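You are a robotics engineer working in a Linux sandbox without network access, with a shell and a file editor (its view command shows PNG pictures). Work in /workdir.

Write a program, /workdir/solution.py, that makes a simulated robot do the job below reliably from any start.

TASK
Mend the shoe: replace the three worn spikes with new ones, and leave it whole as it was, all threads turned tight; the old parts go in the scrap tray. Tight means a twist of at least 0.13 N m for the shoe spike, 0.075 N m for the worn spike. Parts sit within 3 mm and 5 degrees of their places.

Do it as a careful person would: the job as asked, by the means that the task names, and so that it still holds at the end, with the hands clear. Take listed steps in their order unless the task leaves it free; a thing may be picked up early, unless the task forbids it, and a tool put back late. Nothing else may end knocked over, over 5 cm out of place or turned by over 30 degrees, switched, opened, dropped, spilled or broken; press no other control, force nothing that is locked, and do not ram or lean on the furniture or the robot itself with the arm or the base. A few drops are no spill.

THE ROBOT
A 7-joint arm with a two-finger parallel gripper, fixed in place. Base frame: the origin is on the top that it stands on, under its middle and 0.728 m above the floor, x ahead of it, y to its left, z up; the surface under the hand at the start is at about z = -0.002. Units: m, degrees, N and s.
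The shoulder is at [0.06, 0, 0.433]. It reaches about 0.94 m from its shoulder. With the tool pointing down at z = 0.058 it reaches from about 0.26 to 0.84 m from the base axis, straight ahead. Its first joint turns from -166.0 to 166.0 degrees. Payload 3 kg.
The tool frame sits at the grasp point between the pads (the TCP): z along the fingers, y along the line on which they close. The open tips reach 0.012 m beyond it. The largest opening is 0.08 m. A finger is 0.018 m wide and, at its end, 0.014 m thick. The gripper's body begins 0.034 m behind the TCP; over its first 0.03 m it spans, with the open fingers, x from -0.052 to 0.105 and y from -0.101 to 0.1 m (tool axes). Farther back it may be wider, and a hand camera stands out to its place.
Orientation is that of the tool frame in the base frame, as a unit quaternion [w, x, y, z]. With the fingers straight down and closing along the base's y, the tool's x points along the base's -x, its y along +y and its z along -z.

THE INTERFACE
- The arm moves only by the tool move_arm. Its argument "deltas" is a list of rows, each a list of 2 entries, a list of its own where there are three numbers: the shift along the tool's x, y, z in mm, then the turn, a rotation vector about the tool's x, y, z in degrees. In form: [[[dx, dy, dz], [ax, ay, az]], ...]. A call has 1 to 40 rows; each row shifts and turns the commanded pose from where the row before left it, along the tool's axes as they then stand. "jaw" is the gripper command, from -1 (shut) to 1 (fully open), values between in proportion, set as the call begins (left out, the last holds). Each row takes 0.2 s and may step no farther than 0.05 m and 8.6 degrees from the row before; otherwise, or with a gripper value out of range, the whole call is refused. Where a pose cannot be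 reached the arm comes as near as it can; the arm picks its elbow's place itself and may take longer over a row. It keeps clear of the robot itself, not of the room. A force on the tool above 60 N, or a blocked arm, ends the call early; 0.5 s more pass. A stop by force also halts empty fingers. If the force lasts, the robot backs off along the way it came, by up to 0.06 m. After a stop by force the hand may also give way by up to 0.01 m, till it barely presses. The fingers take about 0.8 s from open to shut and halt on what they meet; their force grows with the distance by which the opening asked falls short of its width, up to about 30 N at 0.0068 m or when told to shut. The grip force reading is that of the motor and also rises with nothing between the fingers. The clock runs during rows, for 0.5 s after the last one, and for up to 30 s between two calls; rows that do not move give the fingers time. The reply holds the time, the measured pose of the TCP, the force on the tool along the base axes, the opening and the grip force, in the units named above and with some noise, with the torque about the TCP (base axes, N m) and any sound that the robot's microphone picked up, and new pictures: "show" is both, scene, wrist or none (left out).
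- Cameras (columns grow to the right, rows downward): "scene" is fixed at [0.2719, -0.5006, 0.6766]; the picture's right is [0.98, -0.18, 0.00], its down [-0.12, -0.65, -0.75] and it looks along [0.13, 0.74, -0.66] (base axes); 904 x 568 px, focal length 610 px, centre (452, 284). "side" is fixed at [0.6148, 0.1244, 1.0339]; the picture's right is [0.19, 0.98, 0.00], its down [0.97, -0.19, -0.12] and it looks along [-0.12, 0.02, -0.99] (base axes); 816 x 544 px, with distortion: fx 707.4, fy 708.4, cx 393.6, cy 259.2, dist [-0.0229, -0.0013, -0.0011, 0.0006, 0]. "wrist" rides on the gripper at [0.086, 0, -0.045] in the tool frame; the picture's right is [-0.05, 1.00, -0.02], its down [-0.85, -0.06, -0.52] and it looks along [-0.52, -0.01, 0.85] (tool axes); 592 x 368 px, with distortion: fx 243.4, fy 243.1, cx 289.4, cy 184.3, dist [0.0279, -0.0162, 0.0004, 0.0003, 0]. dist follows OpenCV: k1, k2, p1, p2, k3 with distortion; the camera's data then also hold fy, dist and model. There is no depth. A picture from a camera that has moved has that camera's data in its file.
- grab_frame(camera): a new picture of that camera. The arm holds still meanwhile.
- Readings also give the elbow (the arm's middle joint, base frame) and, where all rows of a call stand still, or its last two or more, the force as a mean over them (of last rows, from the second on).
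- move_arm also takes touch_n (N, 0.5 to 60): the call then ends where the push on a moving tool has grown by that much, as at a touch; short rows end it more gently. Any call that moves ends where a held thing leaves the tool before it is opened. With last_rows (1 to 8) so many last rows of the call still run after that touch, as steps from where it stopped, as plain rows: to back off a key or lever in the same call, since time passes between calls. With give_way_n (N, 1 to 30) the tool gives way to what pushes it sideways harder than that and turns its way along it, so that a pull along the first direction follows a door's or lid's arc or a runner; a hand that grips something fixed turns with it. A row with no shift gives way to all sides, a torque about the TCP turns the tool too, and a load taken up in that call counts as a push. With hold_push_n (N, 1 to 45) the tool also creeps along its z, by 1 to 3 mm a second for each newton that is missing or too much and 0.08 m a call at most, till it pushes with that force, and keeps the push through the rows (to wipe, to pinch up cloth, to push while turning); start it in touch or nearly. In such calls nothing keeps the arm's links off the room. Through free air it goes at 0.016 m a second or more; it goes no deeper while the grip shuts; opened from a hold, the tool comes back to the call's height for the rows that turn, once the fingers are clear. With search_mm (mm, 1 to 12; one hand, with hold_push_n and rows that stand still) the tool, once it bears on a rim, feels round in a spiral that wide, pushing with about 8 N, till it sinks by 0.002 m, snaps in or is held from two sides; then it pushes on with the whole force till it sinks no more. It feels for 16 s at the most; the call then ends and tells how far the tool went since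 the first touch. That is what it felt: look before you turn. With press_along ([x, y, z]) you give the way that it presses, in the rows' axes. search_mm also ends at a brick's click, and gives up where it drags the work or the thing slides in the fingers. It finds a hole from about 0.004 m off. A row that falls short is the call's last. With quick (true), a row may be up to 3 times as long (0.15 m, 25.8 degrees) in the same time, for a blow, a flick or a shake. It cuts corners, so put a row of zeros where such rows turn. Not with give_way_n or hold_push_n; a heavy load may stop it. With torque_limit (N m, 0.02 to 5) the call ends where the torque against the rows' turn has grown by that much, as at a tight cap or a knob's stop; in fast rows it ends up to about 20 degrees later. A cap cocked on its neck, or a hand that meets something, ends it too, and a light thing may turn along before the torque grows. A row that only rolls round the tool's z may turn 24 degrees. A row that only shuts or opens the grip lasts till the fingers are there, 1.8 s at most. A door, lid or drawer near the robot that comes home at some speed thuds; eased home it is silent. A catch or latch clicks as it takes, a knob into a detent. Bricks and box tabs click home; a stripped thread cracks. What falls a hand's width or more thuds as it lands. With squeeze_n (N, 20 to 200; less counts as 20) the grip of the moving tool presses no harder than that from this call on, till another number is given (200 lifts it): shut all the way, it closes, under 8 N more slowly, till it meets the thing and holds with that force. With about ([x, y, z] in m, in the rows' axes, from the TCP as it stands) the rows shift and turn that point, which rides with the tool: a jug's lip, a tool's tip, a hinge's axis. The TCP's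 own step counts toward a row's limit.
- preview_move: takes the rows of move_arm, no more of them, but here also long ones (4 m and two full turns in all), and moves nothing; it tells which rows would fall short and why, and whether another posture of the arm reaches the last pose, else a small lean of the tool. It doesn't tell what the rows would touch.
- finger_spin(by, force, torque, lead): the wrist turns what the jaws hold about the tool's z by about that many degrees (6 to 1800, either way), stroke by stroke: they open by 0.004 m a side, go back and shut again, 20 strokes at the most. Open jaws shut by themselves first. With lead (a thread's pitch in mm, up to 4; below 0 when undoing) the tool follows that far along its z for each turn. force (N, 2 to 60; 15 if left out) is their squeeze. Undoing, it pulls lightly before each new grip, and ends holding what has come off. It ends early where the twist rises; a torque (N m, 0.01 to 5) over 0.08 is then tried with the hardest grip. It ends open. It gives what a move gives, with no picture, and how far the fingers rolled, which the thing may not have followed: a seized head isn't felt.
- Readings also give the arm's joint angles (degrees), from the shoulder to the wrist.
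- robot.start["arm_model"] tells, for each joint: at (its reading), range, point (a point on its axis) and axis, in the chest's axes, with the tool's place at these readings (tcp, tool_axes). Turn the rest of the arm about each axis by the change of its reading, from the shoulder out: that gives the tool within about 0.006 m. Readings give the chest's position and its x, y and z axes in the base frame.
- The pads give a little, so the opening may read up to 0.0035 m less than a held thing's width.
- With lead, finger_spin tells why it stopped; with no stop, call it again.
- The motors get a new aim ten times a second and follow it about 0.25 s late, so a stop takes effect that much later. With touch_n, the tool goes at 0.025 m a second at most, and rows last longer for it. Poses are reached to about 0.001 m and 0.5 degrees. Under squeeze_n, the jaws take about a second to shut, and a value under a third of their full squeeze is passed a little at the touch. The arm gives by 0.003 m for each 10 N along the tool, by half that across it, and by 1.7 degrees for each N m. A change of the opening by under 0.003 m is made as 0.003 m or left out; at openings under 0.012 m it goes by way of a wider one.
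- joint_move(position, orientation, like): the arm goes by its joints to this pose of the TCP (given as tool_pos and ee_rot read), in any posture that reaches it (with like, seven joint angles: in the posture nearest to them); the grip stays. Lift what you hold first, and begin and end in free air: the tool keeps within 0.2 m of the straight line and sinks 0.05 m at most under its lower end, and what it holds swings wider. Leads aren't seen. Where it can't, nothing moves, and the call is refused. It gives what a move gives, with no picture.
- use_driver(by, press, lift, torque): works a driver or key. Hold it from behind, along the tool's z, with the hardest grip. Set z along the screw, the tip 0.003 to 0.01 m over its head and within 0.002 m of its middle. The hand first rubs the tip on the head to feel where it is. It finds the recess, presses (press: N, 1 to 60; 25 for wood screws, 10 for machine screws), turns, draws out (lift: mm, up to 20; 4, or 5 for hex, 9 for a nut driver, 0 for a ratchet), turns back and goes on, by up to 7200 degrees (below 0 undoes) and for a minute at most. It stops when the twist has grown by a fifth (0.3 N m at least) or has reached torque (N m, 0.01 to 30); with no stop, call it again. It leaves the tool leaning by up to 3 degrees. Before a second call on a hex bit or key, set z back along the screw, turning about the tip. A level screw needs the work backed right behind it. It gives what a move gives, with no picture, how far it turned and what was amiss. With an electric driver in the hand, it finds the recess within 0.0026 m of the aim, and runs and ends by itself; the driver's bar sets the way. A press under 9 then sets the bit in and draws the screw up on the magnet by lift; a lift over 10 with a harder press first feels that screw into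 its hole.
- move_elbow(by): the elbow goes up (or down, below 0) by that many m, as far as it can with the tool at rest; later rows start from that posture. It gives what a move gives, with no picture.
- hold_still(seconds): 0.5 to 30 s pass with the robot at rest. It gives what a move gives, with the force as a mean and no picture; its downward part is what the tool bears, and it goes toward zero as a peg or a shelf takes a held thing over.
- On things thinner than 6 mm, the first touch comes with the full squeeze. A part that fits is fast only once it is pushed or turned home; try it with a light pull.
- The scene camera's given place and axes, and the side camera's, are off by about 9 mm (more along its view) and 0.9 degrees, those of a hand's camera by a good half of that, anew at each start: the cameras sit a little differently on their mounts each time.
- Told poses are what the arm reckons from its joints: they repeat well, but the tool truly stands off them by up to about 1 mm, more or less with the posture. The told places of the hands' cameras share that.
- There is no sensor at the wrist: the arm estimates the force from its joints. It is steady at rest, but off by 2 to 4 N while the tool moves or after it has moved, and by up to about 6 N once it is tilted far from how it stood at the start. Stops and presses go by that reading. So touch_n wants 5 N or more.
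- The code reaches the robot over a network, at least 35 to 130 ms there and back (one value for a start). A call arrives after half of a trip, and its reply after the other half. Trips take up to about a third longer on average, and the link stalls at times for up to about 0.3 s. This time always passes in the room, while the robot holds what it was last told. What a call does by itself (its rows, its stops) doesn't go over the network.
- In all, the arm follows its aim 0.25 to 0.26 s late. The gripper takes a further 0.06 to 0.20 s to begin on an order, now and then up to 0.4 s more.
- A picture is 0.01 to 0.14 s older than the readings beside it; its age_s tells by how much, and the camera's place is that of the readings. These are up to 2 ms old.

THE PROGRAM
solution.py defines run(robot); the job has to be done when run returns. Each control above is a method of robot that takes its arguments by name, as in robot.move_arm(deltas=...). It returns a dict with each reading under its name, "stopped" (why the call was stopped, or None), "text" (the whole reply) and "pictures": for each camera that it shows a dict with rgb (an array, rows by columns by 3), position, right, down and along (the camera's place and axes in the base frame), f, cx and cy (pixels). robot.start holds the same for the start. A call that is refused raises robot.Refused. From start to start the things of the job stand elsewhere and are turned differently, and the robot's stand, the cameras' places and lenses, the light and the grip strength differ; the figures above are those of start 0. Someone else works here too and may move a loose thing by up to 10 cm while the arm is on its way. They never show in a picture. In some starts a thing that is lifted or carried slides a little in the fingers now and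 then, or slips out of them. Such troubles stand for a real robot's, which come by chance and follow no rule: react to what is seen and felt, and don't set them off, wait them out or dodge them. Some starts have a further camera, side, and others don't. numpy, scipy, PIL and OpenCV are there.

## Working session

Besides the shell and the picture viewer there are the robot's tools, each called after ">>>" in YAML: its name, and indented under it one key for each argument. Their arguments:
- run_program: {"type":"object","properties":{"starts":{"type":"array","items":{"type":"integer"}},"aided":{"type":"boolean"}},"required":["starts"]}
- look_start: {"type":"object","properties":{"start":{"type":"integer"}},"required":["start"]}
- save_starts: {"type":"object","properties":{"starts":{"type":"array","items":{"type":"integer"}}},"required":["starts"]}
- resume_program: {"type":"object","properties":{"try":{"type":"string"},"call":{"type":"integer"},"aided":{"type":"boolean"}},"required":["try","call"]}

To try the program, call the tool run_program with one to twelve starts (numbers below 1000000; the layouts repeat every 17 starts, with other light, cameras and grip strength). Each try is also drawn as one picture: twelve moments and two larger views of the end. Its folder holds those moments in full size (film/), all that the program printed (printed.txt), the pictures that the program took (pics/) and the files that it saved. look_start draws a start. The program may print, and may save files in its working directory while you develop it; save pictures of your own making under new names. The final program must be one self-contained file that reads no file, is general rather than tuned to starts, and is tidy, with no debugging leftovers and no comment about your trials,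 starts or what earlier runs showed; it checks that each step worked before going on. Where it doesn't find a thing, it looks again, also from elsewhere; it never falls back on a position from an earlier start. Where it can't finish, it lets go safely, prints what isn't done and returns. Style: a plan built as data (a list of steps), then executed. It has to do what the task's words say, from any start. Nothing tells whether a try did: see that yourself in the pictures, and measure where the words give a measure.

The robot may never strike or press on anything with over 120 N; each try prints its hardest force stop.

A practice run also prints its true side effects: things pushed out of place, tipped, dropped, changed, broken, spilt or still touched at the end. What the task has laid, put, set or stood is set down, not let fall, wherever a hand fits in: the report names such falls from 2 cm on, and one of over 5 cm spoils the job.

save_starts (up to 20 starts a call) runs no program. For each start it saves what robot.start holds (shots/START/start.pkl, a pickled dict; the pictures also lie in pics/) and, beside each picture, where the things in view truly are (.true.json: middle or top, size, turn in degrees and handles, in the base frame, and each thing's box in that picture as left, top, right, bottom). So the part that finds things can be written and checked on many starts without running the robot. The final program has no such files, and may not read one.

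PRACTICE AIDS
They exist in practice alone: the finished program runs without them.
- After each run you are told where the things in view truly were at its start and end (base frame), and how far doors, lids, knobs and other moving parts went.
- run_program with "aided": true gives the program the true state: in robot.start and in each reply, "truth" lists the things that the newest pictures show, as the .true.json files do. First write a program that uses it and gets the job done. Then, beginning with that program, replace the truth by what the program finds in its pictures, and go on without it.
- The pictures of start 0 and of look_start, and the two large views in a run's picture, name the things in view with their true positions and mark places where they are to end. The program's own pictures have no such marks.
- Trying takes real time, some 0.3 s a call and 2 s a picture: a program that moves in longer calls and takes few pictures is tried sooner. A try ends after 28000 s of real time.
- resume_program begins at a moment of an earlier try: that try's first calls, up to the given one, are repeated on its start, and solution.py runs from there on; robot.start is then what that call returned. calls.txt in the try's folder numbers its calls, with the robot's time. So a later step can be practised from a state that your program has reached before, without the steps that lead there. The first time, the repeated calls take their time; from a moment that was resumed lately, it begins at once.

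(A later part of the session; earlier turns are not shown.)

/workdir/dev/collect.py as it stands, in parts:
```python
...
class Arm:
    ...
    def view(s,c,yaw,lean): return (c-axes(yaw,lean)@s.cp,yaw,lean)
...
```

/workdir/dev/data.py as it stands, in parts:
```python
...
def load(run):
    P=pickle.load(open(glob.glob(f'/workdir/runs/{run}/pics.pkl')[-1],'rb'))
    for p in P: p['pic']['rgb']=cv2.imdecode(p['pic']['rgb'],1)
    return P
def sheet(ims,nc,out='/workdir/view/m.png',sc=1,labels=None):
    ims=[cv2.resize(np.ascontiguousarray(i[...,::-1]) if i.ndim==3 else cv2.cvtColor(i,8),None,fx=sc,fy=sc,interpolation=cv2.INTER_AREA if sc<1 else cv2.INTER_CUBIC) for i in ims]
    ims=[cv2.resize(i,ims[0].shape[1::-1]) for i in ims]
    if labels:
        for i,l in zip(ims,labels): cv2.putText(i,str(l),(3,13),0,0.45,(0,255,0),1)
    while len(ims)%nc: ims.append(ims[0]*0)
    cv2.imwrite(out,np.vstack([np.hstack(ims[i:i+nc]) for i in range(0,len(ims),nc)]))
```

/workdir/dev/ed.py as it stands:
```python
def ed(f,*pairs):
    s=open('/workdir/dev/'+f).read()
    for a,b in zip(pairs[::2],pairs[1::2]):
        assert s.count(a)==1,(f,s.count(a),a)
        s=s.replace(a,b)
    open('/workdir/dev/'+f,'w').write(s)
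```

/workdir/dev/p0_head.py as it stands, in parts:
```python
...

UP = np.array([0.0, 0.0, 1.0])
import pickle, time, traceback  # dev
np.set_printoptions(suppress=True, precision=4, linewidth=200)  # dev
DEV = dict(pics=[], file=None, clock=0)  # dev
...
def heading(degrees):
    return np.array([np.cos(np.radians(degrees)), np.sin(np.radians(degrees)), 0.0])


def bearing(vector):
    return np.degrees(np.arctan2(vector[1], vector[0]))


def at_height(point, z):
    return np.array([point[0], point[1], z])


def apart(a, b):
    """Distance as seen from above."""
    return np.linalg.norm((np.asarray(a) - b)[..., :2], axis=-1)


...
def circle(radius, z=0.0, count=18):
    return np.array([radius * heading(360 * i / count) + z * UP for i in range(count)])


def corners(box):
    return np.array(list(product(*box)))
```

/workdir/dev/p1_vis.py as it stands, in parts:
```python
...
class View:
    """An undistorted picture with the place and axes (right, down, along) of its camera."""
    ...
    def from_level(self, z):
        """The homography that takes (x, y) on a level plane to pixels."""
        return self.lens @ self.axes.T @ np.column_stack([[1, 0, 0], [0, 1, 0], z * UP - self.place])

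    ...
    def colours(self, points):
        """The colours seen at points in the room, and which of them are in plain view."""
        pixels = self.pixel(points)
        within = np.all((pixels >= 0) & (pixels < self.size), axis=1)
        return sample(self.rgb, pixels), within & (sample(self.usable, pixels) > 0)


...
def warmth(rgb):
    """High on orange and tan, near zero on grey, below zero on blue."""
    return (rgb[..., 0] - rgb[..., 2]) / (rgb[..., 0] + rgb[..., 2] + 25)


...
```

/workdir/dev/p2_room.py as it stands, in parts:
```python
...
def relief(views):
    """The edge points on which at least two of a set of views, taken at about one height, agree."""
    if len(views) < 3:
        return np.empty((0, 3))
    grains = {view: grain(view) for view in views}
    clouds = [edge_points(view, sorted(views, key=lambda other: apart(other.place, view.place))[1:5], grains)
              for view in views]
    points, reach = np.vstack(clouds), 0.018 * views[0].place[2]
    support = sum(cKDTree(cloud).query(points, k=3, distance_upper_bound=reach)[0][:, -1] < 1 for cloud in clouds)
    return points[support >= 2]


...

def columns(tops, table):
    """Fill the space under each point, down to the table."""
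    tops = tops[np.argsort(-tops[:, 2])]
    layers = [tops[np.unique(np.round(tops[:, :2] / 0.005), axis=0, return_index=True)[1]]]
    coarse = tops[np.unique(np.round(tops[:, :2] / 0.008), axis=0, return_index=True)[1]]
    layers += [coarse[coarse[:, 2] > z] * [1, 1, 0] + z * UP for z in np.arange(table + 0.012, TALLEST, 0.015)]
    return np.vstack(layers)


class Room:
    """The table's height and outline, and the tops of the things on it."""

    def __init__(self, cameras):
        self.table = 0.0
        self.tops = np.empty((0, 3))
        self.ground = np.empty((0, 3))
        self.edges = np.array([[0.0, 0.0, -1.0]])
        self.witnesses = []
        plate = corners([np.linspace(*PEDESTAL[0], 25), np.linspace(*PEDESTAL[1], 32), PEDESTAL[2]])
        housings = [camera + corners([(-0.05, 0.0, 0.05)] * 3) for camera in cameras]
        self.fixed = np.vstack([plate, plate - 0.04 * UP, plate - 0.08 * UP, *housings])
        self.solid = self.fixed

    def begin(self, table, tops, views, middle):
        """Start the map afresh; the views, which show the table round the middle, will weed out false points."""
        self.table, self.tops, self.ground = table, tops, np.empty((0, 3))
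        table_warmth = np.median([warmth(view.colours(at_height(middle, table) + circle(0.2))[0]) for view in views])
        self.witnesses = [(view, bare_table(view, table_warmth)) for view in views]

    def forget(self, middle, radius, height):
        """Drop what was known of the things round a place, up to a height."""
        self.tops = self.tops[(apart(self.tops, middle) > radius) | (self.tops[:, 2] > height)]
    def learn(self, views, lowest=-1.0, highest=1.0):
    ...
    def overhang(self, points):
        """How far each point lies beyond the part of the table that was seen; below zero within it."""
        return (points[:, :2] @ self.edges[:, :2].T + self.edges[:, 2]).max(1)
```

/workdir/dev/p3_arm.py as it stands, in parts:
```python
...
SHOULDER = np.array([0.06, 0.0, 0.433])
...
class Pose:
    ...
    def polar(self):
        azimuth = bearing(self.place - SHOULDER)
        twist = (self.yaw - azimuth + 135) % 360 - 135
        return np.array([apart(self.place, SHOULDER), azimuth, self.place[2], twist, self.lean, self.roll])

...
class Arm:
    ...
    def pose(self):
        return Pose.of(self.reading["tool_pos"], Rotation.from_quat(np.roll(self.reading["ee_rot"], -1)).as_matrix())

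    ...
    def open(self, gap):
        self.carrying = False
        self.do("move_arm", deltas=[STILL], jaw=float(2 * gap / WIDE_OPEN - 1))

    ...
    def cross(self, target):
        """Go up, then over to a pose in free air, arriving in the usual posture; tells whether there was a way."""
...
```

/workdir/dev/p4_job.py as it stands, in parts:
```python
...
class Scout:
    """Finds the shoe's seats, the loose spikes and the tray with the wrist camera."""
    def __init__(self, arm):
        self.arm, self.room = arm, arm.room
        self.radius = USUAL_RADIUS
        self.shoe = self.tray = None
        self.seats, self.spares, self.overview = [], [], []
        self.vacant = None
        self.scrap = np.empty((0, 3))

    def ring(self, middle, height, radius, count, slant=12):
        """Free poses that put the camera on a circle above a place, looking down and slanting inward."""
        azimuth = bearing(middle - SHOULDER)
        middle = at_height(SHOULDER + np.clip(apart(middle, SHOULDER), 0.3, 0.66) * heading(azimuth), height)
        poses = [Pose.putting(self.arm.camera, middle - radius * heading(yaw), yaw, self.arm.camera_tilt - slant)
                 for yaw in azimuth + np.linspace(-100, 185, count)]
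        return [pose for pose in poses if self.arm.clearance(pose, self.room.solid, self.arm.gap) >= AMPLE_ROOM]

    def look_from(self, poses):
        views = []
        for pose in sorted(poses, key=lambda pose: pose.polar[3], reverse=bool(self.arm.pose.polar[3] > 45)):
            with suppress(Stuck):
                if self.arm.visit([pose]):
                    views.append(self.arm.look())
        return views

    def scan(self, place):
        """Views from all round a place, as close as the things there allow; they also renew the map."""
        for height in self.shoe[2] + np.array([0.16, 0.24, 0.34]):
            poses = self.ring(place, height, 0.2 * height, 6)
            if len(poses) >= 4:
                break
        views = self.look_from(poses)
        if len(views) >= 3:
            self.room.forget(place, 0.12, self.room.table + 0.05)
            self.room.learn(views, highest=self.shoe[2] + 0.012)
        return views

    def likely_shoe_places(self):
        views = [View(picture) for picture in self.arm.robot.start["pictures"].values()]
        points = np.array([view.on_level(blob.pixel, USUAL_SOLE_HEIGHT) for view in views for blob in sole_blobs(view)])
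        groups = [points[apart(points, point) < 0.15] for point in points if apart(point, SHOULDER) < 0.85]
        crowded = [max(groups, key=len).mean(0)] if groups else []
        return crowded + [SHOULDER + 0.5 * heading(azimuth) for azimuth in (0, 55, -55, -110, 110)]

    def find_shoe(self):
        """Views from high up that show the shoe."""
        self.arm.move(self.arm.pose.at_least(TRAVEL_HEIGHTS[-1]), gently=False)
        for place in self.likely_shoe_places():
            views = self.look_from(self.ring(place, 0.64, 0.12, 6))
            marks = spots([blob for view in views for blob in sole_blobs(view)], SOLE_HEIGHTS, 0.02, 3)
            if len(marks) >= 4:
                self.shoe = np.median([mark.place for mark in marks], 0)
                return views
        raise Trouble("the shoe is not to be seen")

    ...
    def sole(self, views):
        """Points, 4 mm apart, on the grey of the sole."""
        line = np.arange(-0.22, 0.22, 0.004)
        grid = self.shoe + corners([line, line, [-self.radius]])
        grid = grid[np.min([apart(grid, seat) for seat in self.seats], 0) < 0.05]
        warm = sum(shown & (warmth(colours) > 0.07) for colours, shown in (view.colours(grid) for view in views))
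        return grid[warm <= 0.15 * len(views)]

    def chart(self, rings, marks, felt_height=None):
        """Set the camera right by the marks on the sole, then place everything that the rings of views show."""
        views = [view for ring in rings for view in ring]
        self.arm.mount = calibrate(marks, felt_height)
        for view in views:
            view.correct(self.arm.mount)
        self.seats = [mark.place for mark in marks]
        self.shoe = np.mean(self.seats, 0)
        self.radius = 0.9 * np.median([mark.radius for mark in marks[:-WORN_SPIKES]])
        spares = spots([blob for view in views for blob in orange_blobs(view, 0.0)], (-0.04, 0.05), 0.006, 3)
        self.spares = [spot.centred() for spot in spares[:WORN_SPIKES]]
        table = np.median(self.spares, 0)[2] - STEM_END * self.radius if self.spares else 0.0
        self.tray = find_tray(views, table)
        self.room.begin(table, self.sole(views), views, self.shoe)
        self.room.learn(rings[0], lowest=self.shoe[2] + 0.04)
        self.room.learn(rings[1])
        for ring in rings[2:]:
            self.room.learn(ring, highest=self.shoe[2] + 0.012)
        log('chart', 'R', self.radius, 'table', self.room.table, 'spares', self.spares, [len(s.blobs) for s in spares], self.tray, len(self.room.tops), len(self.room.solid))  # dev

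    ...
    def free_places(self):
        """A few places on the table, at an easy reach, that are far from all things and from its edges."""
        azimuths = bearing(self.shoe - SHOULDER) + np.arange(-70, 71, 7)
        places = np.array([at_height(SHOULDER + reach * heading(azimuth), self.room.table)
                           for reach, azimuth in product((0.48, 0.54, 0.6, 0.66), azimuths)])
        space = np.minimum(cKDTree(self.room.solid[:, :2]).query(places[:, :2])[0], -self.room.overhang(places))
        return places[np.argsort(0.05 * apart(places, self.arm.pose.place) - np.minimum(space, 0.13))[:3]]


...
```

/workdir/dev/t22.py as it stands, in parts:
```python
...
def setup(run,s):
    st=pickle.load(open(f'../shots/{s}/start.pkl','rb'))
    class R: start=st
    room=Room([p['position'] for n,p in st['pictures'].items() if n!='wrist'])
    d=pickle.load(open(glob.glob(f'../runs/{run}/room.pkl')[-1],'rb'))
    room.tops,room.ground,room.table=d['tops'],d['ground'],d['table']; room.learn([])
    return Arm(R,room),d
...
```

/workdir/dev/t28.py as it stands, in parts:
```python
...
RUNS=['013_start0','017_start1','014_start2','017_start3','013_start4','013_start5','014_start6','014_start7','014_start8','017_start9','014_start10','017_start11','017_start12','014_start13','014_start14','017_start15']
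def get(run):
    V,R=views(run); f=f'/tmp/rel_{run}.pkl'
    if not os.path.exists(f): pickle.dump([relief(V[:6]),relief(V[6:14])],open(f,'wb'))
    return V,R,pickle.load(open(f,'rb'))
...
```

```bash
cd /workdir/dev; cat t28.py t22.py t18.py build.py x_drop.py sm.py; ls ../runs | tr '\n' ' '
```

```text
from t18 import *
import sys,os
RUNS=['013_start0','017_start1','014_start2','017_start3','013_start4','013_start5','014_start6','014_start7','014_start8','017_start9','014_start10','017_start11','017_start12','014_start13','014_start14','017_start15']
def get(run):
    V,R=views(run); f=f'/tmp/rel_{run}.pkl'
    if not os.path.exists(f): pickle.dump([relief(V[:6]),relief(V[6:14])],open(f,'wb'))
    return V,R,pickle.load(open(f,'rb'))
if __name__=='__main__':
  ims=[]
  for run in RUNS:
    V,R,rel=get(run); c=np.mean(R['seats'],0); N=320; S=N/1.9
    H=np.array([[1/S,0,c[0]-N/2/S],[0,-1/S,c[1]+N/2/S],[0,0,1]])
    acc=np.zeros((N,N,3)); w=np.zeros((N,N))
    for v in V[:14]:
        W=lambda im:cv2.warpPerspective(im,v.from_level(R['table'])@H,(N,N),flags=cv2.INTER_LINEAR|cv2.WARP_INVERSE_MAP)
        u=W(v.usable); acc+=W(v.rgb)*u[...,None]; w+=u
    im=(acc/np.maximum(w,1)[...,None]).astype(np.uint8)
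    px=lambda p:np.column_stack([(p[:,0]-c[0])*S+N/2,N/2-(p[:,1]-c[1])*S]).astype(np.int32)
    def dots(P,col):
        q=px(P); q=q[np.all((q>=0)&(q<N),axis=1)]; im[q[:,1],q[:,0]]=col
    P=np.vstack(rel); h=P[:,2]-R['table']
    dots(P[h<-0.6],(0,0,255)); dots(P[(h>-0.6)&(h<-0.05)],(255,0,255)); dots(P[h>0.04],(0,255,0))
    cv2.polylines(im,[cv2.convexHull(px(R['ground']))],True,(255,255,255)); cv2.circle(im,tuple(px(SHOULDER[None])[0].tolist()),int(0.9*S),(255,255,0))
    cv2.putText(im,run[9:],(3,14),0,0.5,(255,255,255)); ims.append(im)
  sheet(ims,4)
from p4_job import *
import pickle,sys,glob
def setup(run,s):
    st=pickle.load(open(f'../shots/{s}/start.pkl','rb'))
    class R: start=st
    room=Room([p['position'] for n,p in st['pictures'].items() if n!='wrist'])
    d=pickle.load(open(glob.glob(f'../runs/{run}/room.pkl')[-1],'rb'))
    room.tops,room.ground,room.table=d['tops'],d['ground'],d['table']; room.learn([])
    return Arm(R,room),d
if __name__=='__main__':
  arm,d=setup('014_start2',2); room=arm.room; L=arm.linkage
  place=np.array([0.552,-0.648,0.013]); obs=room.around(place,0.024)
  az=bearing(place-SHOULDER)
  for tw in (0,180,-30,30,-60,60,150,120,200):
    for lean in range(-45,46,10):
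      p=Pose(place,az+tw,lean)
      a=L.likely_posture(p)
      if a is not None: print(tw,lean,a.round(),round(arm.hand_clearance(p,obs,0.03),3),round(L.clearance(p,a,obs),3))
  T=room.tops; T=T[(T[:,2]>0.15)&(apart(T,place)<0.36)]; print(T.mean(0),T.min(0),T.max(0),len(T))
from t12 import *
def views(run,mount=None):
    P=load(run); R=pickle.load(open(glob.glob(f'/workdir/runs/{run}/room.pkl')[-1],'rb')); V=[]
    for p in P:
        l=p['last']; T=Rotation.from_quat(np.roll(l['ee_rot'],-1)).as_matrix(); gap=l['finger_gap']
        pose=Pose(np.array(l['tool_pos']),bearing(T[:,1])-90,bearing([-T[2,2],T[2,0]]))
        v=View(p['pic'],R['mount'] if mount is None else mount,pose); v.truth=p['truth']; v.last=l
        inner=0 if l['grip_force']>10 else gap/2-0.002
        f=np.vstack([corners([(-0.012,0.012),(inner,gap/2+0.017),(0.018,)]),corners([(-0.014,0.014),(inner,gap/2+0.03),(-0.04,)])])
        for s in (1,-1): v.hide(pose.carry(f*[1,s,1]))
        V.append(v)
    return V,R
if __name__=='__main__':
    V,R=views('012_start0'); c=np.mean(R['seats'],0)
    for ring in (V[:6],V[6:14],V[14:19]):
        g={v:grain(v) for v in ring}
        cl=[edge_points(v,sorted(ring,key=lambda o:apart(o.place,v.place))[1:5],g) for v in ring]
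        print([len(C) for C in cl],[int(((apart(C,c)<0.2)&(C[:,2]>c[2]+0.03)).sum()) for C in cl])
        C=relief(ring); print('  kept',((apart(C,c)<0.2)&(C[:,2]>c[2]+0.03)).sum())
    sheet([(v.rgb*(0.5+0.5*v.usable[...,None])).astype(np.uint8) for v in (V[0],V[7],V[14],V[16],V[18],V[19])],3,sc=0.8)
import sys,glob
final='final' in sys.argv
out=[]
for f in sorted(glob.glob('/workdir/dev/p[0-9]_*.py')):
    L=[l for l in open(f).read().rstrip('\n').split('\n') if not l.endswith('# part') and not(final and l.endswith('# dev'))]
    out.append('\n'.join(L))
s='\n\n\n'.join(out)+'\n'
for a in sys.argv[1:]:
    if a.endswith('.py'): s+=open(a).read()
open('/workdir/solution.py','w').write(s)
compile(s,'solution.py','exec'); print(len(s.split('\n')),'lines')
def job(robot):
    cameras = [picture["position"] for name, picture in robot.start["pictures"].items() if name != "wrist"]
    scout = Scout(Arm(robot, Room(cameras))); c = Cobbler(scout); DEV['scout'] = scout; arm = scout.arm
    rng = np.random.default_rng(int(abs(cameras[0][0]) * 1e5))
    scout.survey(); scout.look_into_tray()
    def drop():
        for _ in range(20):
            p = at_height(scout.shoe + rng.uniform(0.03, 0.2) * heading(rng.uniform(0, 360)), scout.room.table + 0.21)
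            if 0.36 < apart(p, SHOULDER) < 0.68 and arm.visit([Pose(p, bearing(p - SHOULDER) + 25, rng.uniform(-20, 20))]): break
        arm.open(c.opening); arm.do('hold_still', seconds=3); log('DROP at', arm.pose.place)
    c.unscrew(scout.seats[-1]); arm.rise(HOVER)
    def regain():
        p = scout.find_dropped(); c.close_on(c.hover_over(p, UP), p)
    global ATTEMPTS; ATTEMPTS = 2
    for i in range(2):
        drop(); DEV['troubles'] = 0
        if not attempt(robot, Step('regain worn', regain)): break
    if arm.carrying: attempt(robot, Step('scrap', c.scrap))
    ATTEMPTS = 3
    c.fetch()
    while DEV['clock'] < 1000:
        drop(); DEV['troubles'] = 0
        known = list(scout.spares) if 'known' not in DEV else DEV['known']; DEV['known'] = known
        found = [s.place for s in scout.new_spikes(next(scout.wide_views())) if all(apart(s.place, k) > 0.01 for k in known)]
        log('found', found); scout.spares = found
        if not found or not attempt(robot, Step('regain new', c.fetch)): break
    c.let_go()
import sys,re,glob
# sm.py RUN regex [t0 t1] : compact filtered log
for f in sorted(glob.glob(f'/workdir/runs/{sys.argv[1]}/log.txt')):
    print('==',f.split('/')[-2]); t0,t1=map(float,sys.argv[3:5]) if len(sys.argv)>3 else (0,1e9)
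    for l in open(f):
        try: t=float(l[:6])
        except: continue
        if t0<=t<=t1 and re.search(sys.argv[2],l):
            l=l[:4]+l[11:]
            for a,b in (('np.float64',''),('np.float32',''),('array',''),('shoe spike','S'),('worn spike','W'),("'",''),('TRUE ',''),('est-true','e'),('the force on the tool changed by as much as was asked','TOUCH'),('move_arm {deltas: ','{')): l=l.replace(a,b)
            l=re.sub(r'(\d\.\d{3})\d+',r'\1',l); l=re.sub(r'; the commanded.*','',l); l=re.sub(r'[(),]',' ',l); l=re.sub(r' +',' ',l).replace('[ ','[').replace(' ]',']')
            print(l.strip()[:200])
002_start0 003_start0 004_start0 005_start0 006_start0 007_start1 007_start2 007_start5 008_start10 008_start11 008_start13 008_start14 008_start15 008_start16 008_start3 008_start4 008_start6 008_start7 008_start8 008_start9 009_start0 010_start0 012_start0 013_start0 013_start13 013_start2 013_start4 013_start5 013_start7 014_start10 014_start13 014_start14 014_start2 014_start6 014_start7 014_start8 015_start13 016_start10 016_start14 016_start2 016_start23 016_start6 017_start1 017_start11 017_start12 017_start15 017_start3 017_start9 
```

```bash
cd /workdir/dev; cat > t29.py <<'E'
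from t28 import *
ims=[]
for run in ('017_start15','017_start3'):
    V,R,rel=get(run)
    ims+=[(v.rgb*(0.5+0.5*v.usable[...,None])).astype(np.uint8) for v in V[:6]]
sheet(ims,3,sc=0.8)
E
python t29.py; grep -n "def sheet" -A8 t*.py | head -20
```

```text
(no output)
```

View /workdir/view/m.png

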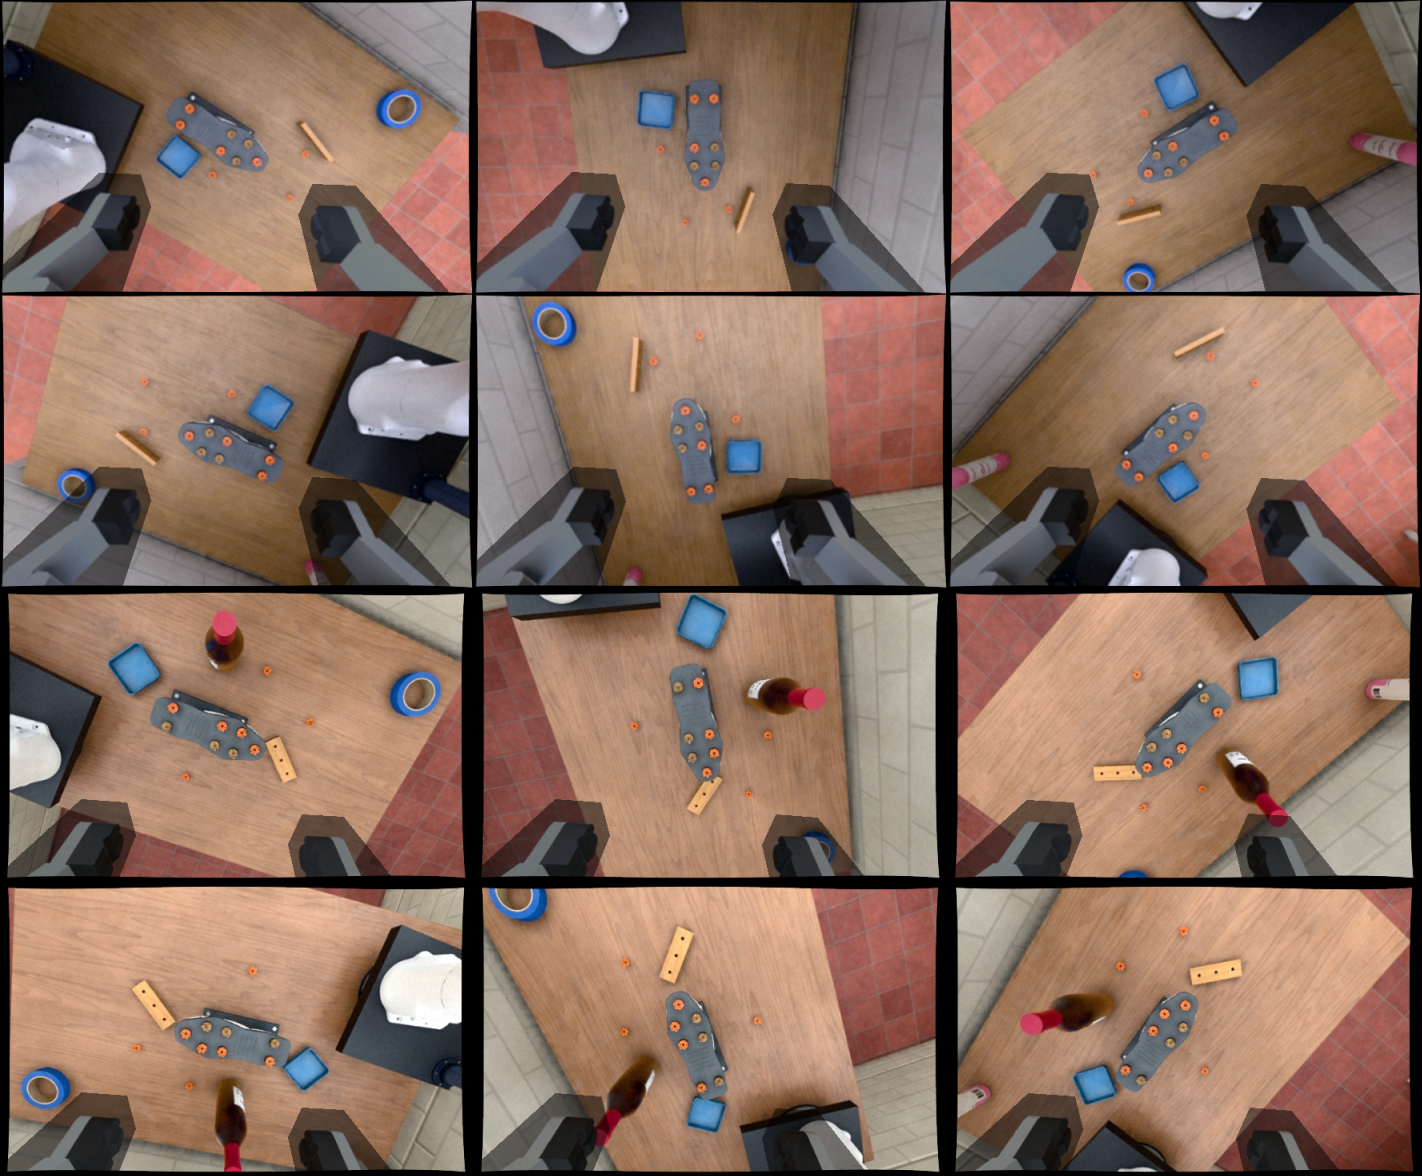

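```bash
cd /workdir/dev; cat > t30.py <<'E'
from t28 import *
def walls(views, table, dbg=None):
    line = np.arange(-1.3, 1.3, 0.02)
    grid = corners([line, line, [table]])
    grid = grid[(apart(grid, SHOULDER) < 1.3) & ((grid[:, 0] > 0.2) | (np.abs(grid[:, 1]) > 0.3))]
    votes = sum(shown * np.sign(0.14 - warmth(colours)) for colours, shown in (view.colours(grid) for view in views))
    grid, worth = grid[votes != 0], np.where(votes[votes != 0] > 0, 1, -5)
    if dbg is not None: dbg += [grid, worth.copy()]
    found=[]
    while True:
        best=[]
        for way in circle(1.0, count=180):
            far = grid @ way; o=np.argsort(-far); o=o[far[o]>0.15]
            if not len(o): continue
            tot=np.cumsum(worth[o]); best.append((tot.max(), far[o[tot.argmax()]], way))
        s,d,way=max(best,key=lambda b:b[0])
        if s<150: return found
        found.append((s,d,way)); worth=worth*(grid@way<d)
def draw(V,table,c,name,others=()):
    dbg=[]; W=walls(V,table,dbg); N=320; S=N/2.2
    im=np.zeros((N,N,3),np.uint8)
    px=lambda p:np.column_stack([(p[:,0]-c[0])*S+N/2,N/2-(p[:,1]-c[1])*S]).astype(np.int32)
    for q,w in zip(px(dbg[0]),dbg[1]): cv2.circle(im,tuple(q.tolist()),1,(150,150,150) if w>0 else (160,100,50),-1)
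    for WW,col in ((others,(0,128,255)),(W,(0,255,0))):
      for s,d,way in WW:
        a=np.cross(way,UP); q=px(np.array([way*d+2*a,way*d-2*a])); cv2.line(im,tuple(q[0].tolist()),tuple(q[1].tolist()),col)
    cv2.circle(im,tuple(px(SHOULDER[None])[0].tolist()),int(0.9*S),(255,255,0)); cv2.putText(im,name,(3,14),0,0.5,(255,255,255))
    print(name,[(int(s),round(float(d),2),round(bearing(w)),round(float(d-c@w),2)) for s,d,w in W])
    return im,W
if __name__=='__main__':
  ims=[]
  for run in RUNS:
    V,R,rel=get(run); c=np.mean(R['seats'],0)
    im,W=draw(V[:14],R['table'],c,run[9:]); 
    st=pickle.load(open(f'../shots/{run[9:]}/start.pkl','rb'))
    im2,_=draw([View(p) for p in st['pictures'].values()],0,c,'  s',W)
    ims+=[im,im2]
  sheet(ims,8,sc=0.7)
E
python t30.py
```

```text
0 [(848, 0.8, -44, 0.52), (408, 1.12, 44, 0.65)]
  s [(796, 0.68, -52, 0.47), (621, 1.07, 52, 0.64), (325, 0.16, -178, 0.69)]
1 [(824, 0.9, 38, 0.51), (194, 0.27, 140, 0.81)]
  s [(756, 0.91, 36, 0.5), (251, 0.15, 148, 0.72)]
2 [(1565, 0.71, 8, 0.43), (518, 0.18, 96, 0.64)]
  s [(3227, 0.15, 106, 0.65), (1282, 0.71, 6, 0.41), (200, 0.9, -148, 0.96)]
3 [(964, 0.68, 96, 0.45), (237, 0.15, -164, 0.67)]
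  s [(2021, 0.2, 180, 0.66), (826, 0.65, 98, 0.44), (375, 0.15, -128, 0.65)]
4 [(660, 0.95, 10, 0.53), (219, 0.82, 144, 0.81)]
  s [(910, 0.99, 14, 0.55), (564, 0.87, 142, 0.83)]
5 [(1124, 0.73, -6, 0.48), (226, 1.03, 118, 0.76), (165, 1.16, 84, 0.67)]
  s [(1423, 0.79, 2, 0.48), (175, 0.77, -100, 1.29)]
6 [(1439, 0.38, -44, 0.48)]
  s [(2598, 0.35, -46, 0.47)]
7 [(1424, 0.71, -6, 0.5), (179, 1.14, 108, 0.81)]
  s [(1750, 0.68, -6, 0.47)]
8 [(910, 0.89, 4, 0.5), (351, 1.12, 92, 0.68)]
  s [(1193, 0.85, 6, 0.44)]
9 [(701, 0.49, -42, 0.53), (150, 1.21, 54, 0.72)]
  s [(901, 0.81, -144, 1.28), (816, 0.7, -40, 0.72)]
10 [(896, 0.85, -2, 0.5), (384, 1.02, 92, 0.71)]
  s [(1113, 0.95, 4, 0.57)]
11 [(830, 0.87, 92, 0.49)]
  s [(1063, 0.85, 94, 0.47), (757, 0.39, -178, 0.75)]
12 [(845, 0.87, 84, 0.51)]
  s [(1691, 0.15, -150, 0.66), (1364, 0.83, 86, 0.48)]
13 [(934, 0.84, 96, 0.47), (282, 0.15, -156, 0.73)]
  s [(2719, 0.18, -170, 0.69), (900, 0.85, 96, 0.48)]
14 [(707, 0.59, -40, 0.62), (159, 1.22, 54, 0.71)]
  s [(1688, 0.28, -68, 0.55)]
15 [(930, 0.68, 84, 0.4), (265, 0.16, -172, 0.56)]
  s [(1937, 0.65, 88, 0.4)]
```

View /workdir/view/m.png

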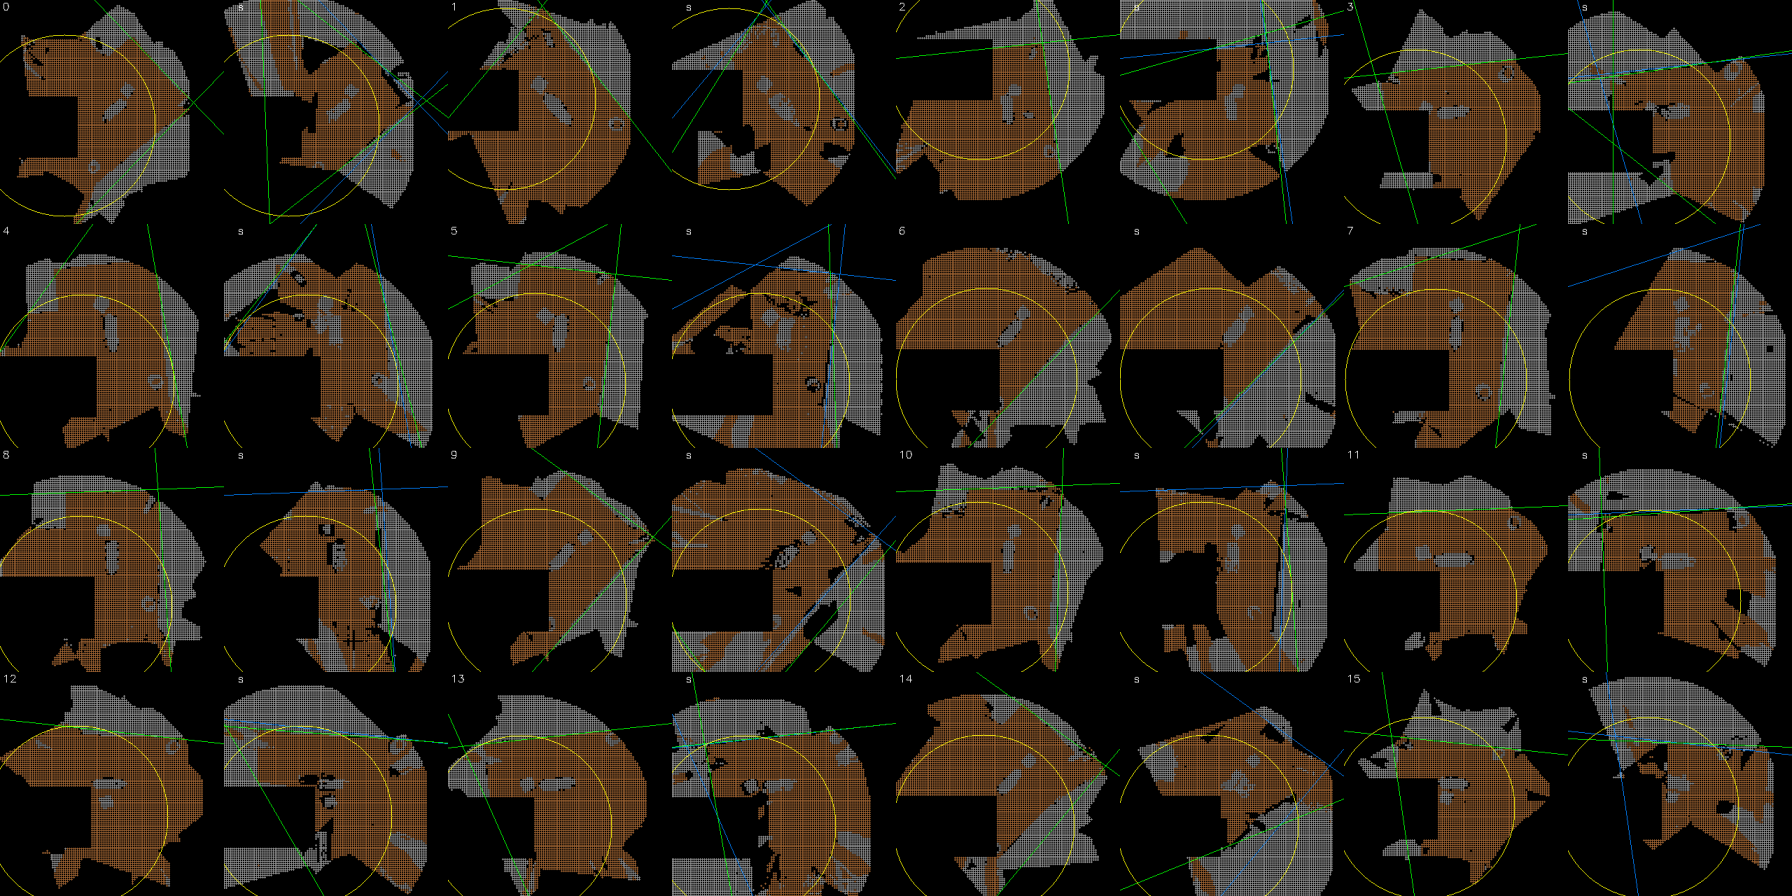

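```bash
cd /workdir/dev; cat > t31.py <<'E'
from t30 import *
for run in RUNS:
    V,R,rel=get(run); c=np.mean(R['seats'],0); V=V[:14]
    s,d,way=walls(V,R['table'])[0]; a=np.cross(way,UP)
    tw=np.median([warmth(v.colours(at_height(c,R['table'])+circle(0.2))[0]) for v in V])
    row=[]
    for o in np.arange(0.3,0.72,0.03):
        P=at_height(c,R['table'])+way*o+np.linspace(-0.3,0.3,31)[:,None]*a
        x=np.concatenate([warmth(k)[sh] for k,sh in (v.colours(P) for v in V)]); row.append(np.median(x))
    print(run[9:].rjust(2),round(float(tw),2),(np.array(row)*100).round().astype(int))
E
python t31.py
```

```text
 0 0.21 [24 26 27 28 28  6  6  6  6  6  5  5  5  5]
 1 0.22 [26 26 27 28 29 30 28 10  9  9  9  9  8  8]
 2 0.29 [39 39 41 42 16  1  1  1  0  0  0  0  0  0]
 3 0.21 [25 25 26 27 27  9  7  6  6  6  6  5  5  5]
 4 0.23 [27 27 29 30 32 32 32 -4 -4 -3 -3 -3 -3 -3]
 5 0.22 [26 28 28 30 29 30  3  4  4  4  4  4  4  4]
 6 0.37 [43 45 46 48 47 21 11 11 11 11 11 11 11 11]
 7 0.36 [43 45 46 48 48 48  9 10 10 10 10 10  9  9]
 8 0.17 [21 22 23 24 24 23 -1  0  0  0  0  0 -1 -1]
 9 0.25 [29 29 31 33 34 35 35  8  8  7  7  7  7  6]
10 0.3 [35 36 38 38 38 25  8  8  8  8  8  7  7  7]
11 0.16 [20 21 21 22 23 23 23  5  6  6  5  5  5  5]
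12 0.33 [38 38 39 40 42 41 13 12 12 12 12 11 11 11]
13 0.19 [25 26 26 28 29 28  5  6  5  5  5  5  4  4]
14 0.24 [30 33 34 35 34 11 10  9  9  8  7  7  6  6]
15 0.18 [25 27 27 27  2  2  2  1  1  1  1  0  0  0]
```

```bash
cd /workdir/dev; cat > t31.py <<'E'
from t28 import *
def walls(views, table, wood, pen, rad):
    line = np.arange(-1.3, 1.3, 0.02)
    grid = corners([line, line, [table]])
    grid = grid[(apart(grid, SHOULDER) < rad) & ((grid[:, 0] > 0.2) | (np.abs(grid[:, 1]) > 0.3))]
    votes = sum(shown * np.sign(0.65*wood - warmth(colours)) for colours, shown in (view.colours(grid) for view in views))
    grid, worth = grid[votes != 0], np.where(votes[votes != 0] > 0, 1, -pen)
    found=[]
    while True:
        best=[]
        for way in circle(1.0, count=180):
            far = grid @ way; o=np.argsort(-far); o=o[far[o]>0.15]
            if not len(o): continue
            tot=np.cumsum(worth[o]); best.append((tot.max(), far[o[tot.argmax()]], way))
        s,d,way=max(best,key=lambda b:b[0])
        if s<150: return found
        found.append((s,d,way)); worth=worth*(grid@way<d)
for run in RUNS:
    V,R,rel=get(run); c=np.mean(R['seats'],0); V=V[:14]
    tw=np.median([warmth(v.colours(at_height(c,R['table'])+circle(0.2))[0]) for v in V])
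    S=np.array(R['seats']); ax=np.linalg.svd(S-c)[2][1]
    st=pickle.load(open(f'../shots/{run[9:]}/start.pkl','rb')); SV=[View(p) for p in st['pictures'].values()]
    f=lambda W:' '.join('%d:%.2f/%.2f'%(round(bearing(w)),d-c@w,d) for s,d,w in W).ljust(32)
    print(run[9:].rjust(2),round(bearing(ax)%180),f(walls(V,R['table'],tw,1,1.3)),'|',f(walls(V,R['table'],tw,2,1.3)),'|',f(walls(SV,0,0.22,2,1.3)))
E
python t31.py
```

```text
 0 130 -50:0.44/0.68 64:0.57/0.93       | -50:0.45/0.68 46:0.64/1.11       | -50:0.45/0.69 54:0.63/1.05 -178:0.68/0.15
 1 40 40:0.49/0.87 142:0.75/0.20       | 38:0.50/0.89 142:0.77/0.22       | 38:0.50/0.89 144:0.71/0.16      
 2 6 8:0.41/0.69 96:0.64/0.18         | 8:0.42/0.70 96:0.64/0.18         | 82:0.57/0.19 6:0.41/0.71 -146:0.88/0.83
 3 96 96:0.45/0.68 -166:0.66/0.15      | 96:0.45/0.68 -166:0.66/0.15      | 172:0.56/0.15 98:0.44/0.65 -126:0.65/0.16
 4 6 6:0.50/0.89 136:0.69/0.78        | 8:0.51/0.92 140:0.74/0.80        | 8:0.50/0.90 142:0.79/0.82       
 5 173 -8:0.47/0.70 112:0.60/0.92       | -8:0.47/0.70 116:0.68/0.96       | 0:0.46/0.76 -98:1.27/0.76       
 6 139 -40:0.45/0.39 50:0.69/1.18       | -40:0.45/0.39 50:0.69/1.19       | -44:0.45/0.35                   
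 7 175 -4:0.46/0.69 116:0.68/0.96       | -4:0.47/0.69 120:0.75/1.00       | -6:0.46/0.67                    
 8 180 0:0.48/0.84 116:0.61/0.87        | 2:0.48/0.86 116:0.68/0.94        | 6:0.43/0.84                     
 9 139 -40:0.50/0.48 50:0.69/1.18       | -40:0.51/0.48 50:0.69/1.18       | -134:1.14/0.65 -30:0.62/0.68    
10 175 -4:0.45/0.79 108:0.60/0.80       | 0:0.46/0.82 86:0.68/1.02 128:0.76/0.79 | 2:0.51/0.87 -104:1.40/1.00      
11 92 92:0.49/0.87                     | 92:0.49/0.87                     | 112:0.49/0.73 180:0.75/0.40 86:0.49/0.92 -4:0.85/1.17
12 88 88:0.47/0.81 -162:0.65/0.17      | 88:0.47/0.81 -166:0.71/0.24      | -166:0.65/0.19 86:0.48/0.83 -122:0.63/0.15
13 96 96:0.47/0.84 -166:0.68/0.15      | 96:0.47/0.84 -162:0.70/0.15      | -166:0.68/0.15 96:0.46/0.83     
14 136 -52:0.43/0.29 64:0.65/1.15       | -48:0.47/0.37 48:0.68/1.18       | -68:0.50/0.23                   
15 85 84:0.40/0.68 -172:0.55/0.15      | 84:0.40/0.68 -172:0.55/0.15      | 88:0.39/0.64 -6:0.85/1.19       
```

```bash
cd /workdir/dev; cat > /tmp/e.py <<'E'
from ed import ed
ed('p2_room.py','''def columns(tops, table):''','''def walls(views, table, table_warmth):
    """Points on the walls: they stand on lines beyond which the views show grey instead of table or floor."""
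    span = np.arange(-1.3, 1.3, 0.02)
    grid = corners([span, span, [table]])
    grid = grid[(apart(grid, SHOULDER) < 1.3) & ((grid[:, 0] > 0.2) | (np.abs(grid[:, 1]) > 0.3))]
    votes = sum(shown * np.sign(0.65 * table_warmth - warmth(colours))
                for colours, shown in (view.colours(grid) for view in views))
    worth = (votes > 0) - 2 * (votes < 0)
    ways, steps = circle(1.0, count=180), np.arange(0.15, 1.4, 0.01)
    found = [np.empty((0, 3))]
    while True:
        strips = np.array([np.histogram(grid @ way, steps, weights=worth)[0] for way in ways])
        beyond = np.cumsum(strips[:, ::-1], axis=1)[:, ::-1]
        i, j = np.unravel_index(beyond.argmax(), beyond.shape)
        if beyond[i, j] < 150:
            break
        face = corners([[steps[j] - 0.02], np.arange(-1.1, 1.1, 0.03), np.arange(table, 1.0, 0.03)])
        found.append(face @ [ways[i], np.cross(UP, ways[i]), UP])
        worth[grid @ ways[i] >= steps[j]] = 0
    points = np.vstack(found)
    return points[(apart(points, SHOULDER) > 0.3) & (np.linalg.norm(points - SHOULDER, axis=1) < 1.1)]


def columns(tops, table):''',
'''        self.fixed = np.vstack([plate, plate - 0.04 * UP, plate - 0.08 * UP, *housings])
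        self.solid = self.fixed

    def begin(self, table, tops, views, middle):
        """Start the map afresh; the views, which show the table round the middle, will weed out false points."""
        self.table, self.tops, self.ground = table, tops, np.empty((0, 3))
''','''        self.gear = np.vstack([plate, plate - 0.04 * UP, plate - 0.08 * UP, *housings])
        self.fixed = self.solid = self.gear

    def begin(self, views, middle, table=0.0, tops=NO_POINTS):
        """Start the map afresh; the views, which show the table round the middle, will weed out false points."""
        self.table, self.tops, self.ground = table, tops, NO_POINTS
''',
'''table_warmth)) for view in views]

''','''table_warmth)) for view in views]
        self.fixed = self.solid = np.vstack([self.gear, walls(views, table, table_warmth)])

''',
'''        self.tops = np.empty((0, 3))
        self.ground = np.empty((0, 3))
''','''        self.tops = self.ground = NO_POINTS
''',
'''        return np.empty((0, 3))
''','''        return NO_POINTS
''','found = [np.empty((0, 3))]','found = [NO_POINTS]',
'''    """The table's height and outline, and the tops of the things on it."""''','''    """The table's height and outline, the tops of the things on it, and what is fixed: walls, pedestal, cameras."""''')
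ed('p0_head.py','UP = np.array([0.0, 0.0, 1.0])\n','UP = np.array([0.0, 0.0, 1.0])\nNO_POINTS = np.empty((0, 3))\n')
ed('p4_job.py','self.scrap = np.empty((0, 3))','self.scrap = NO_POINTS',
'self.room.begin(table, self.sole(views), views, self.shoe)','self.room.begin(views, self.shoe, table, self.sole(views))',
'''        for place in self.likely_shoe_places():
            views = self.look_from(self.ring(place, 0.64, 0.12, 6))
''','''        every_view = []
        for place in self.likely_shoe_places():
            views = self.look_from(self.ring(place, 0.64, 0.12, 6))
            if views:
                every_view += views
                self.room.begin(every_view, place)
''',
'''        return crowded + [SHOULDER + 0.5 * heading(azimuth) for azimuth in (0, 55, -55, -110, 110)]''',
'''        ahead = self.arm.pose.polar[1]
        return crowded + [SHOULDER + 0.42 * heading(ahead + turn) for turn in (0, 50, -50, -100, 100)]''',
'''        for height in self.shoe[2] + np.array([0.16, 0.24, 0.34]):
            poses = self.ring(place, height, 0.2 * height, 6)
''','''        for inward, height in product((0.0, 0.35, 0.7), self.shoe[2] + np.array([0.16, 0.24, 0.34])):
            poses = self.ring(place + inward * (self.shoe - place), height, 0.2 * height, 6)
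''',
'''        """A few places on the table, at an easy reach, that are far from all things and from its edges."""''',
'''        """A few places on the table, at an easy reach, far from its edges and from all things, tall ones above all."""''',
'''        space = np.minimum(cKDTree(self.room.solid[:, :2]).query(places[:, :2])[0], -self.room.overhang(places))
''','''        margins = np.minimum(0.5 * (self.room.solid[:, 2] - self.room.table), 0.18)
        space = np.minimum([np.min(apart(self.room.solid, place) - margins) for place in places],
                           -self.room.overhang(places))
''')
E
PYTHONPATH=. python /tmp/e.py
cat > t32.py <<'E'
from t28 import *
from t22 import setup
import time
ims=[]
def scout_of(run):
    V,R,rel=get(run); arm,d=setup(run,run[9:]); c=np.mean(R['seats'],0); room=arm.room
    room.begin(V[:19],c,R['table'],R['tops']); room.ground=R['ground']; room.learn([])
    s=Scout(arm); s.shoe=c; s.seats=R['seats']; s.radius=R['radius']; return s,V,R
if __name__=='__main__':
  for run in RUNS:
    t=time.time(); s,V,R=scout_of(run); c=s.shoe; room=s.room; N=320; S=N/1.5
    F=s.free_places(); print(run,len(room.fixed),len(room.solid),round(time.time()-t,1),end=' | ')
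    H=np.array([[1/S,0,c[0]-N/2/S],[0,-1/S,c[1]+N/2/S],[0,0,1]])
    acc=np.zeros((N,N,3)); w=np.zeros((N,N))
    for v in V[:14]:
        W=lambda im:cv2.warpPerspective(im,v.from_level(R['table'])@H,(N,N),flags=cv2.INTER_LINEAR|cv2.WARP_INVERSE_MAP)
        u=W(v.usable); acc+=W(v.rgb)*u[...,None]; w+=u
    im=(acc/np.maximum(w,1)[...,None]).astype(np.uint8)
    px=lambda p:np.column_stack([(p[:,0]-c[0])*S+N/2,N/2-(p[:,1]-c[1])*S]).astype(np.int32)
    def dots(P,col):
        q=px(P); q=q[np.all((q>=0)&(q<N),axis=1)]; im[q[:,1],q[:,0]]=col
    dots(room.solid,(0,255,0))
    for q in px(F): cv2.circle(im,tuple(q.tolist()),3,(255,0,255),-1)
    cv2.polylines(im,[cv2.convexHull(px(R['ground']))],True,(255,255,255)); cv2.circle(im,tuple(px(SHOULDER[None])[0].tolist()),int(0.66*S),(255,255,0))
    cv2.putText(im,run[9:],(3,14),0,0.5,(255,255,255)); ims.append(im)
  sheet(ims,4)
E
head -3 t12.py; python t32.py
```

```text
from p3_arm import *
from data import *
RUNS={1:'007_start1',2:'007_start2',5:'007_start5',**{s:'008_start%d'%s for s in (3,4,6,7,8,9,10,11,13,14,15,16)}}Traceback (most recent call last):
  File "/workdir/dev/t32.py", line 11, in <module>
    t=time.time(); s,V,R=scout_of(run); c=s.shoe; room=s.room; N=320; S=N/1.5
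                         ~~~~~~~~^^^^^
  File "/workdir/dev/t32.py", line 7, in scout_of
    room.begin(V[:19],c,R['table'],R['tops']); room.ground=R['ground']; room.learn([])
    ~~~~~~~~~~^^^^^^^^^^^^^^^^^^^^^^^^^^^^^^^
  File "/workdir/dev/p2_room.py", line 107, in begin
    self.fixed = self.solid = np.vstack([self.gear, walls(views, table, table_warmth)])
                                                    ~~~~~^^^^^^^^^^^^^^^^^^^^^^^^^^^^
  File "/workdir/dev/p2_room.py", line 61, in walls
    grid = grid[(apart(grid, SHOULDER) < 1.3) & ((grid[:, 0] > 0.2) | (np.abs(grid[:, 1]) > 0.3))]
                             ^^^^^^^^
NameError: name 'SHOULDER' is not defined
```

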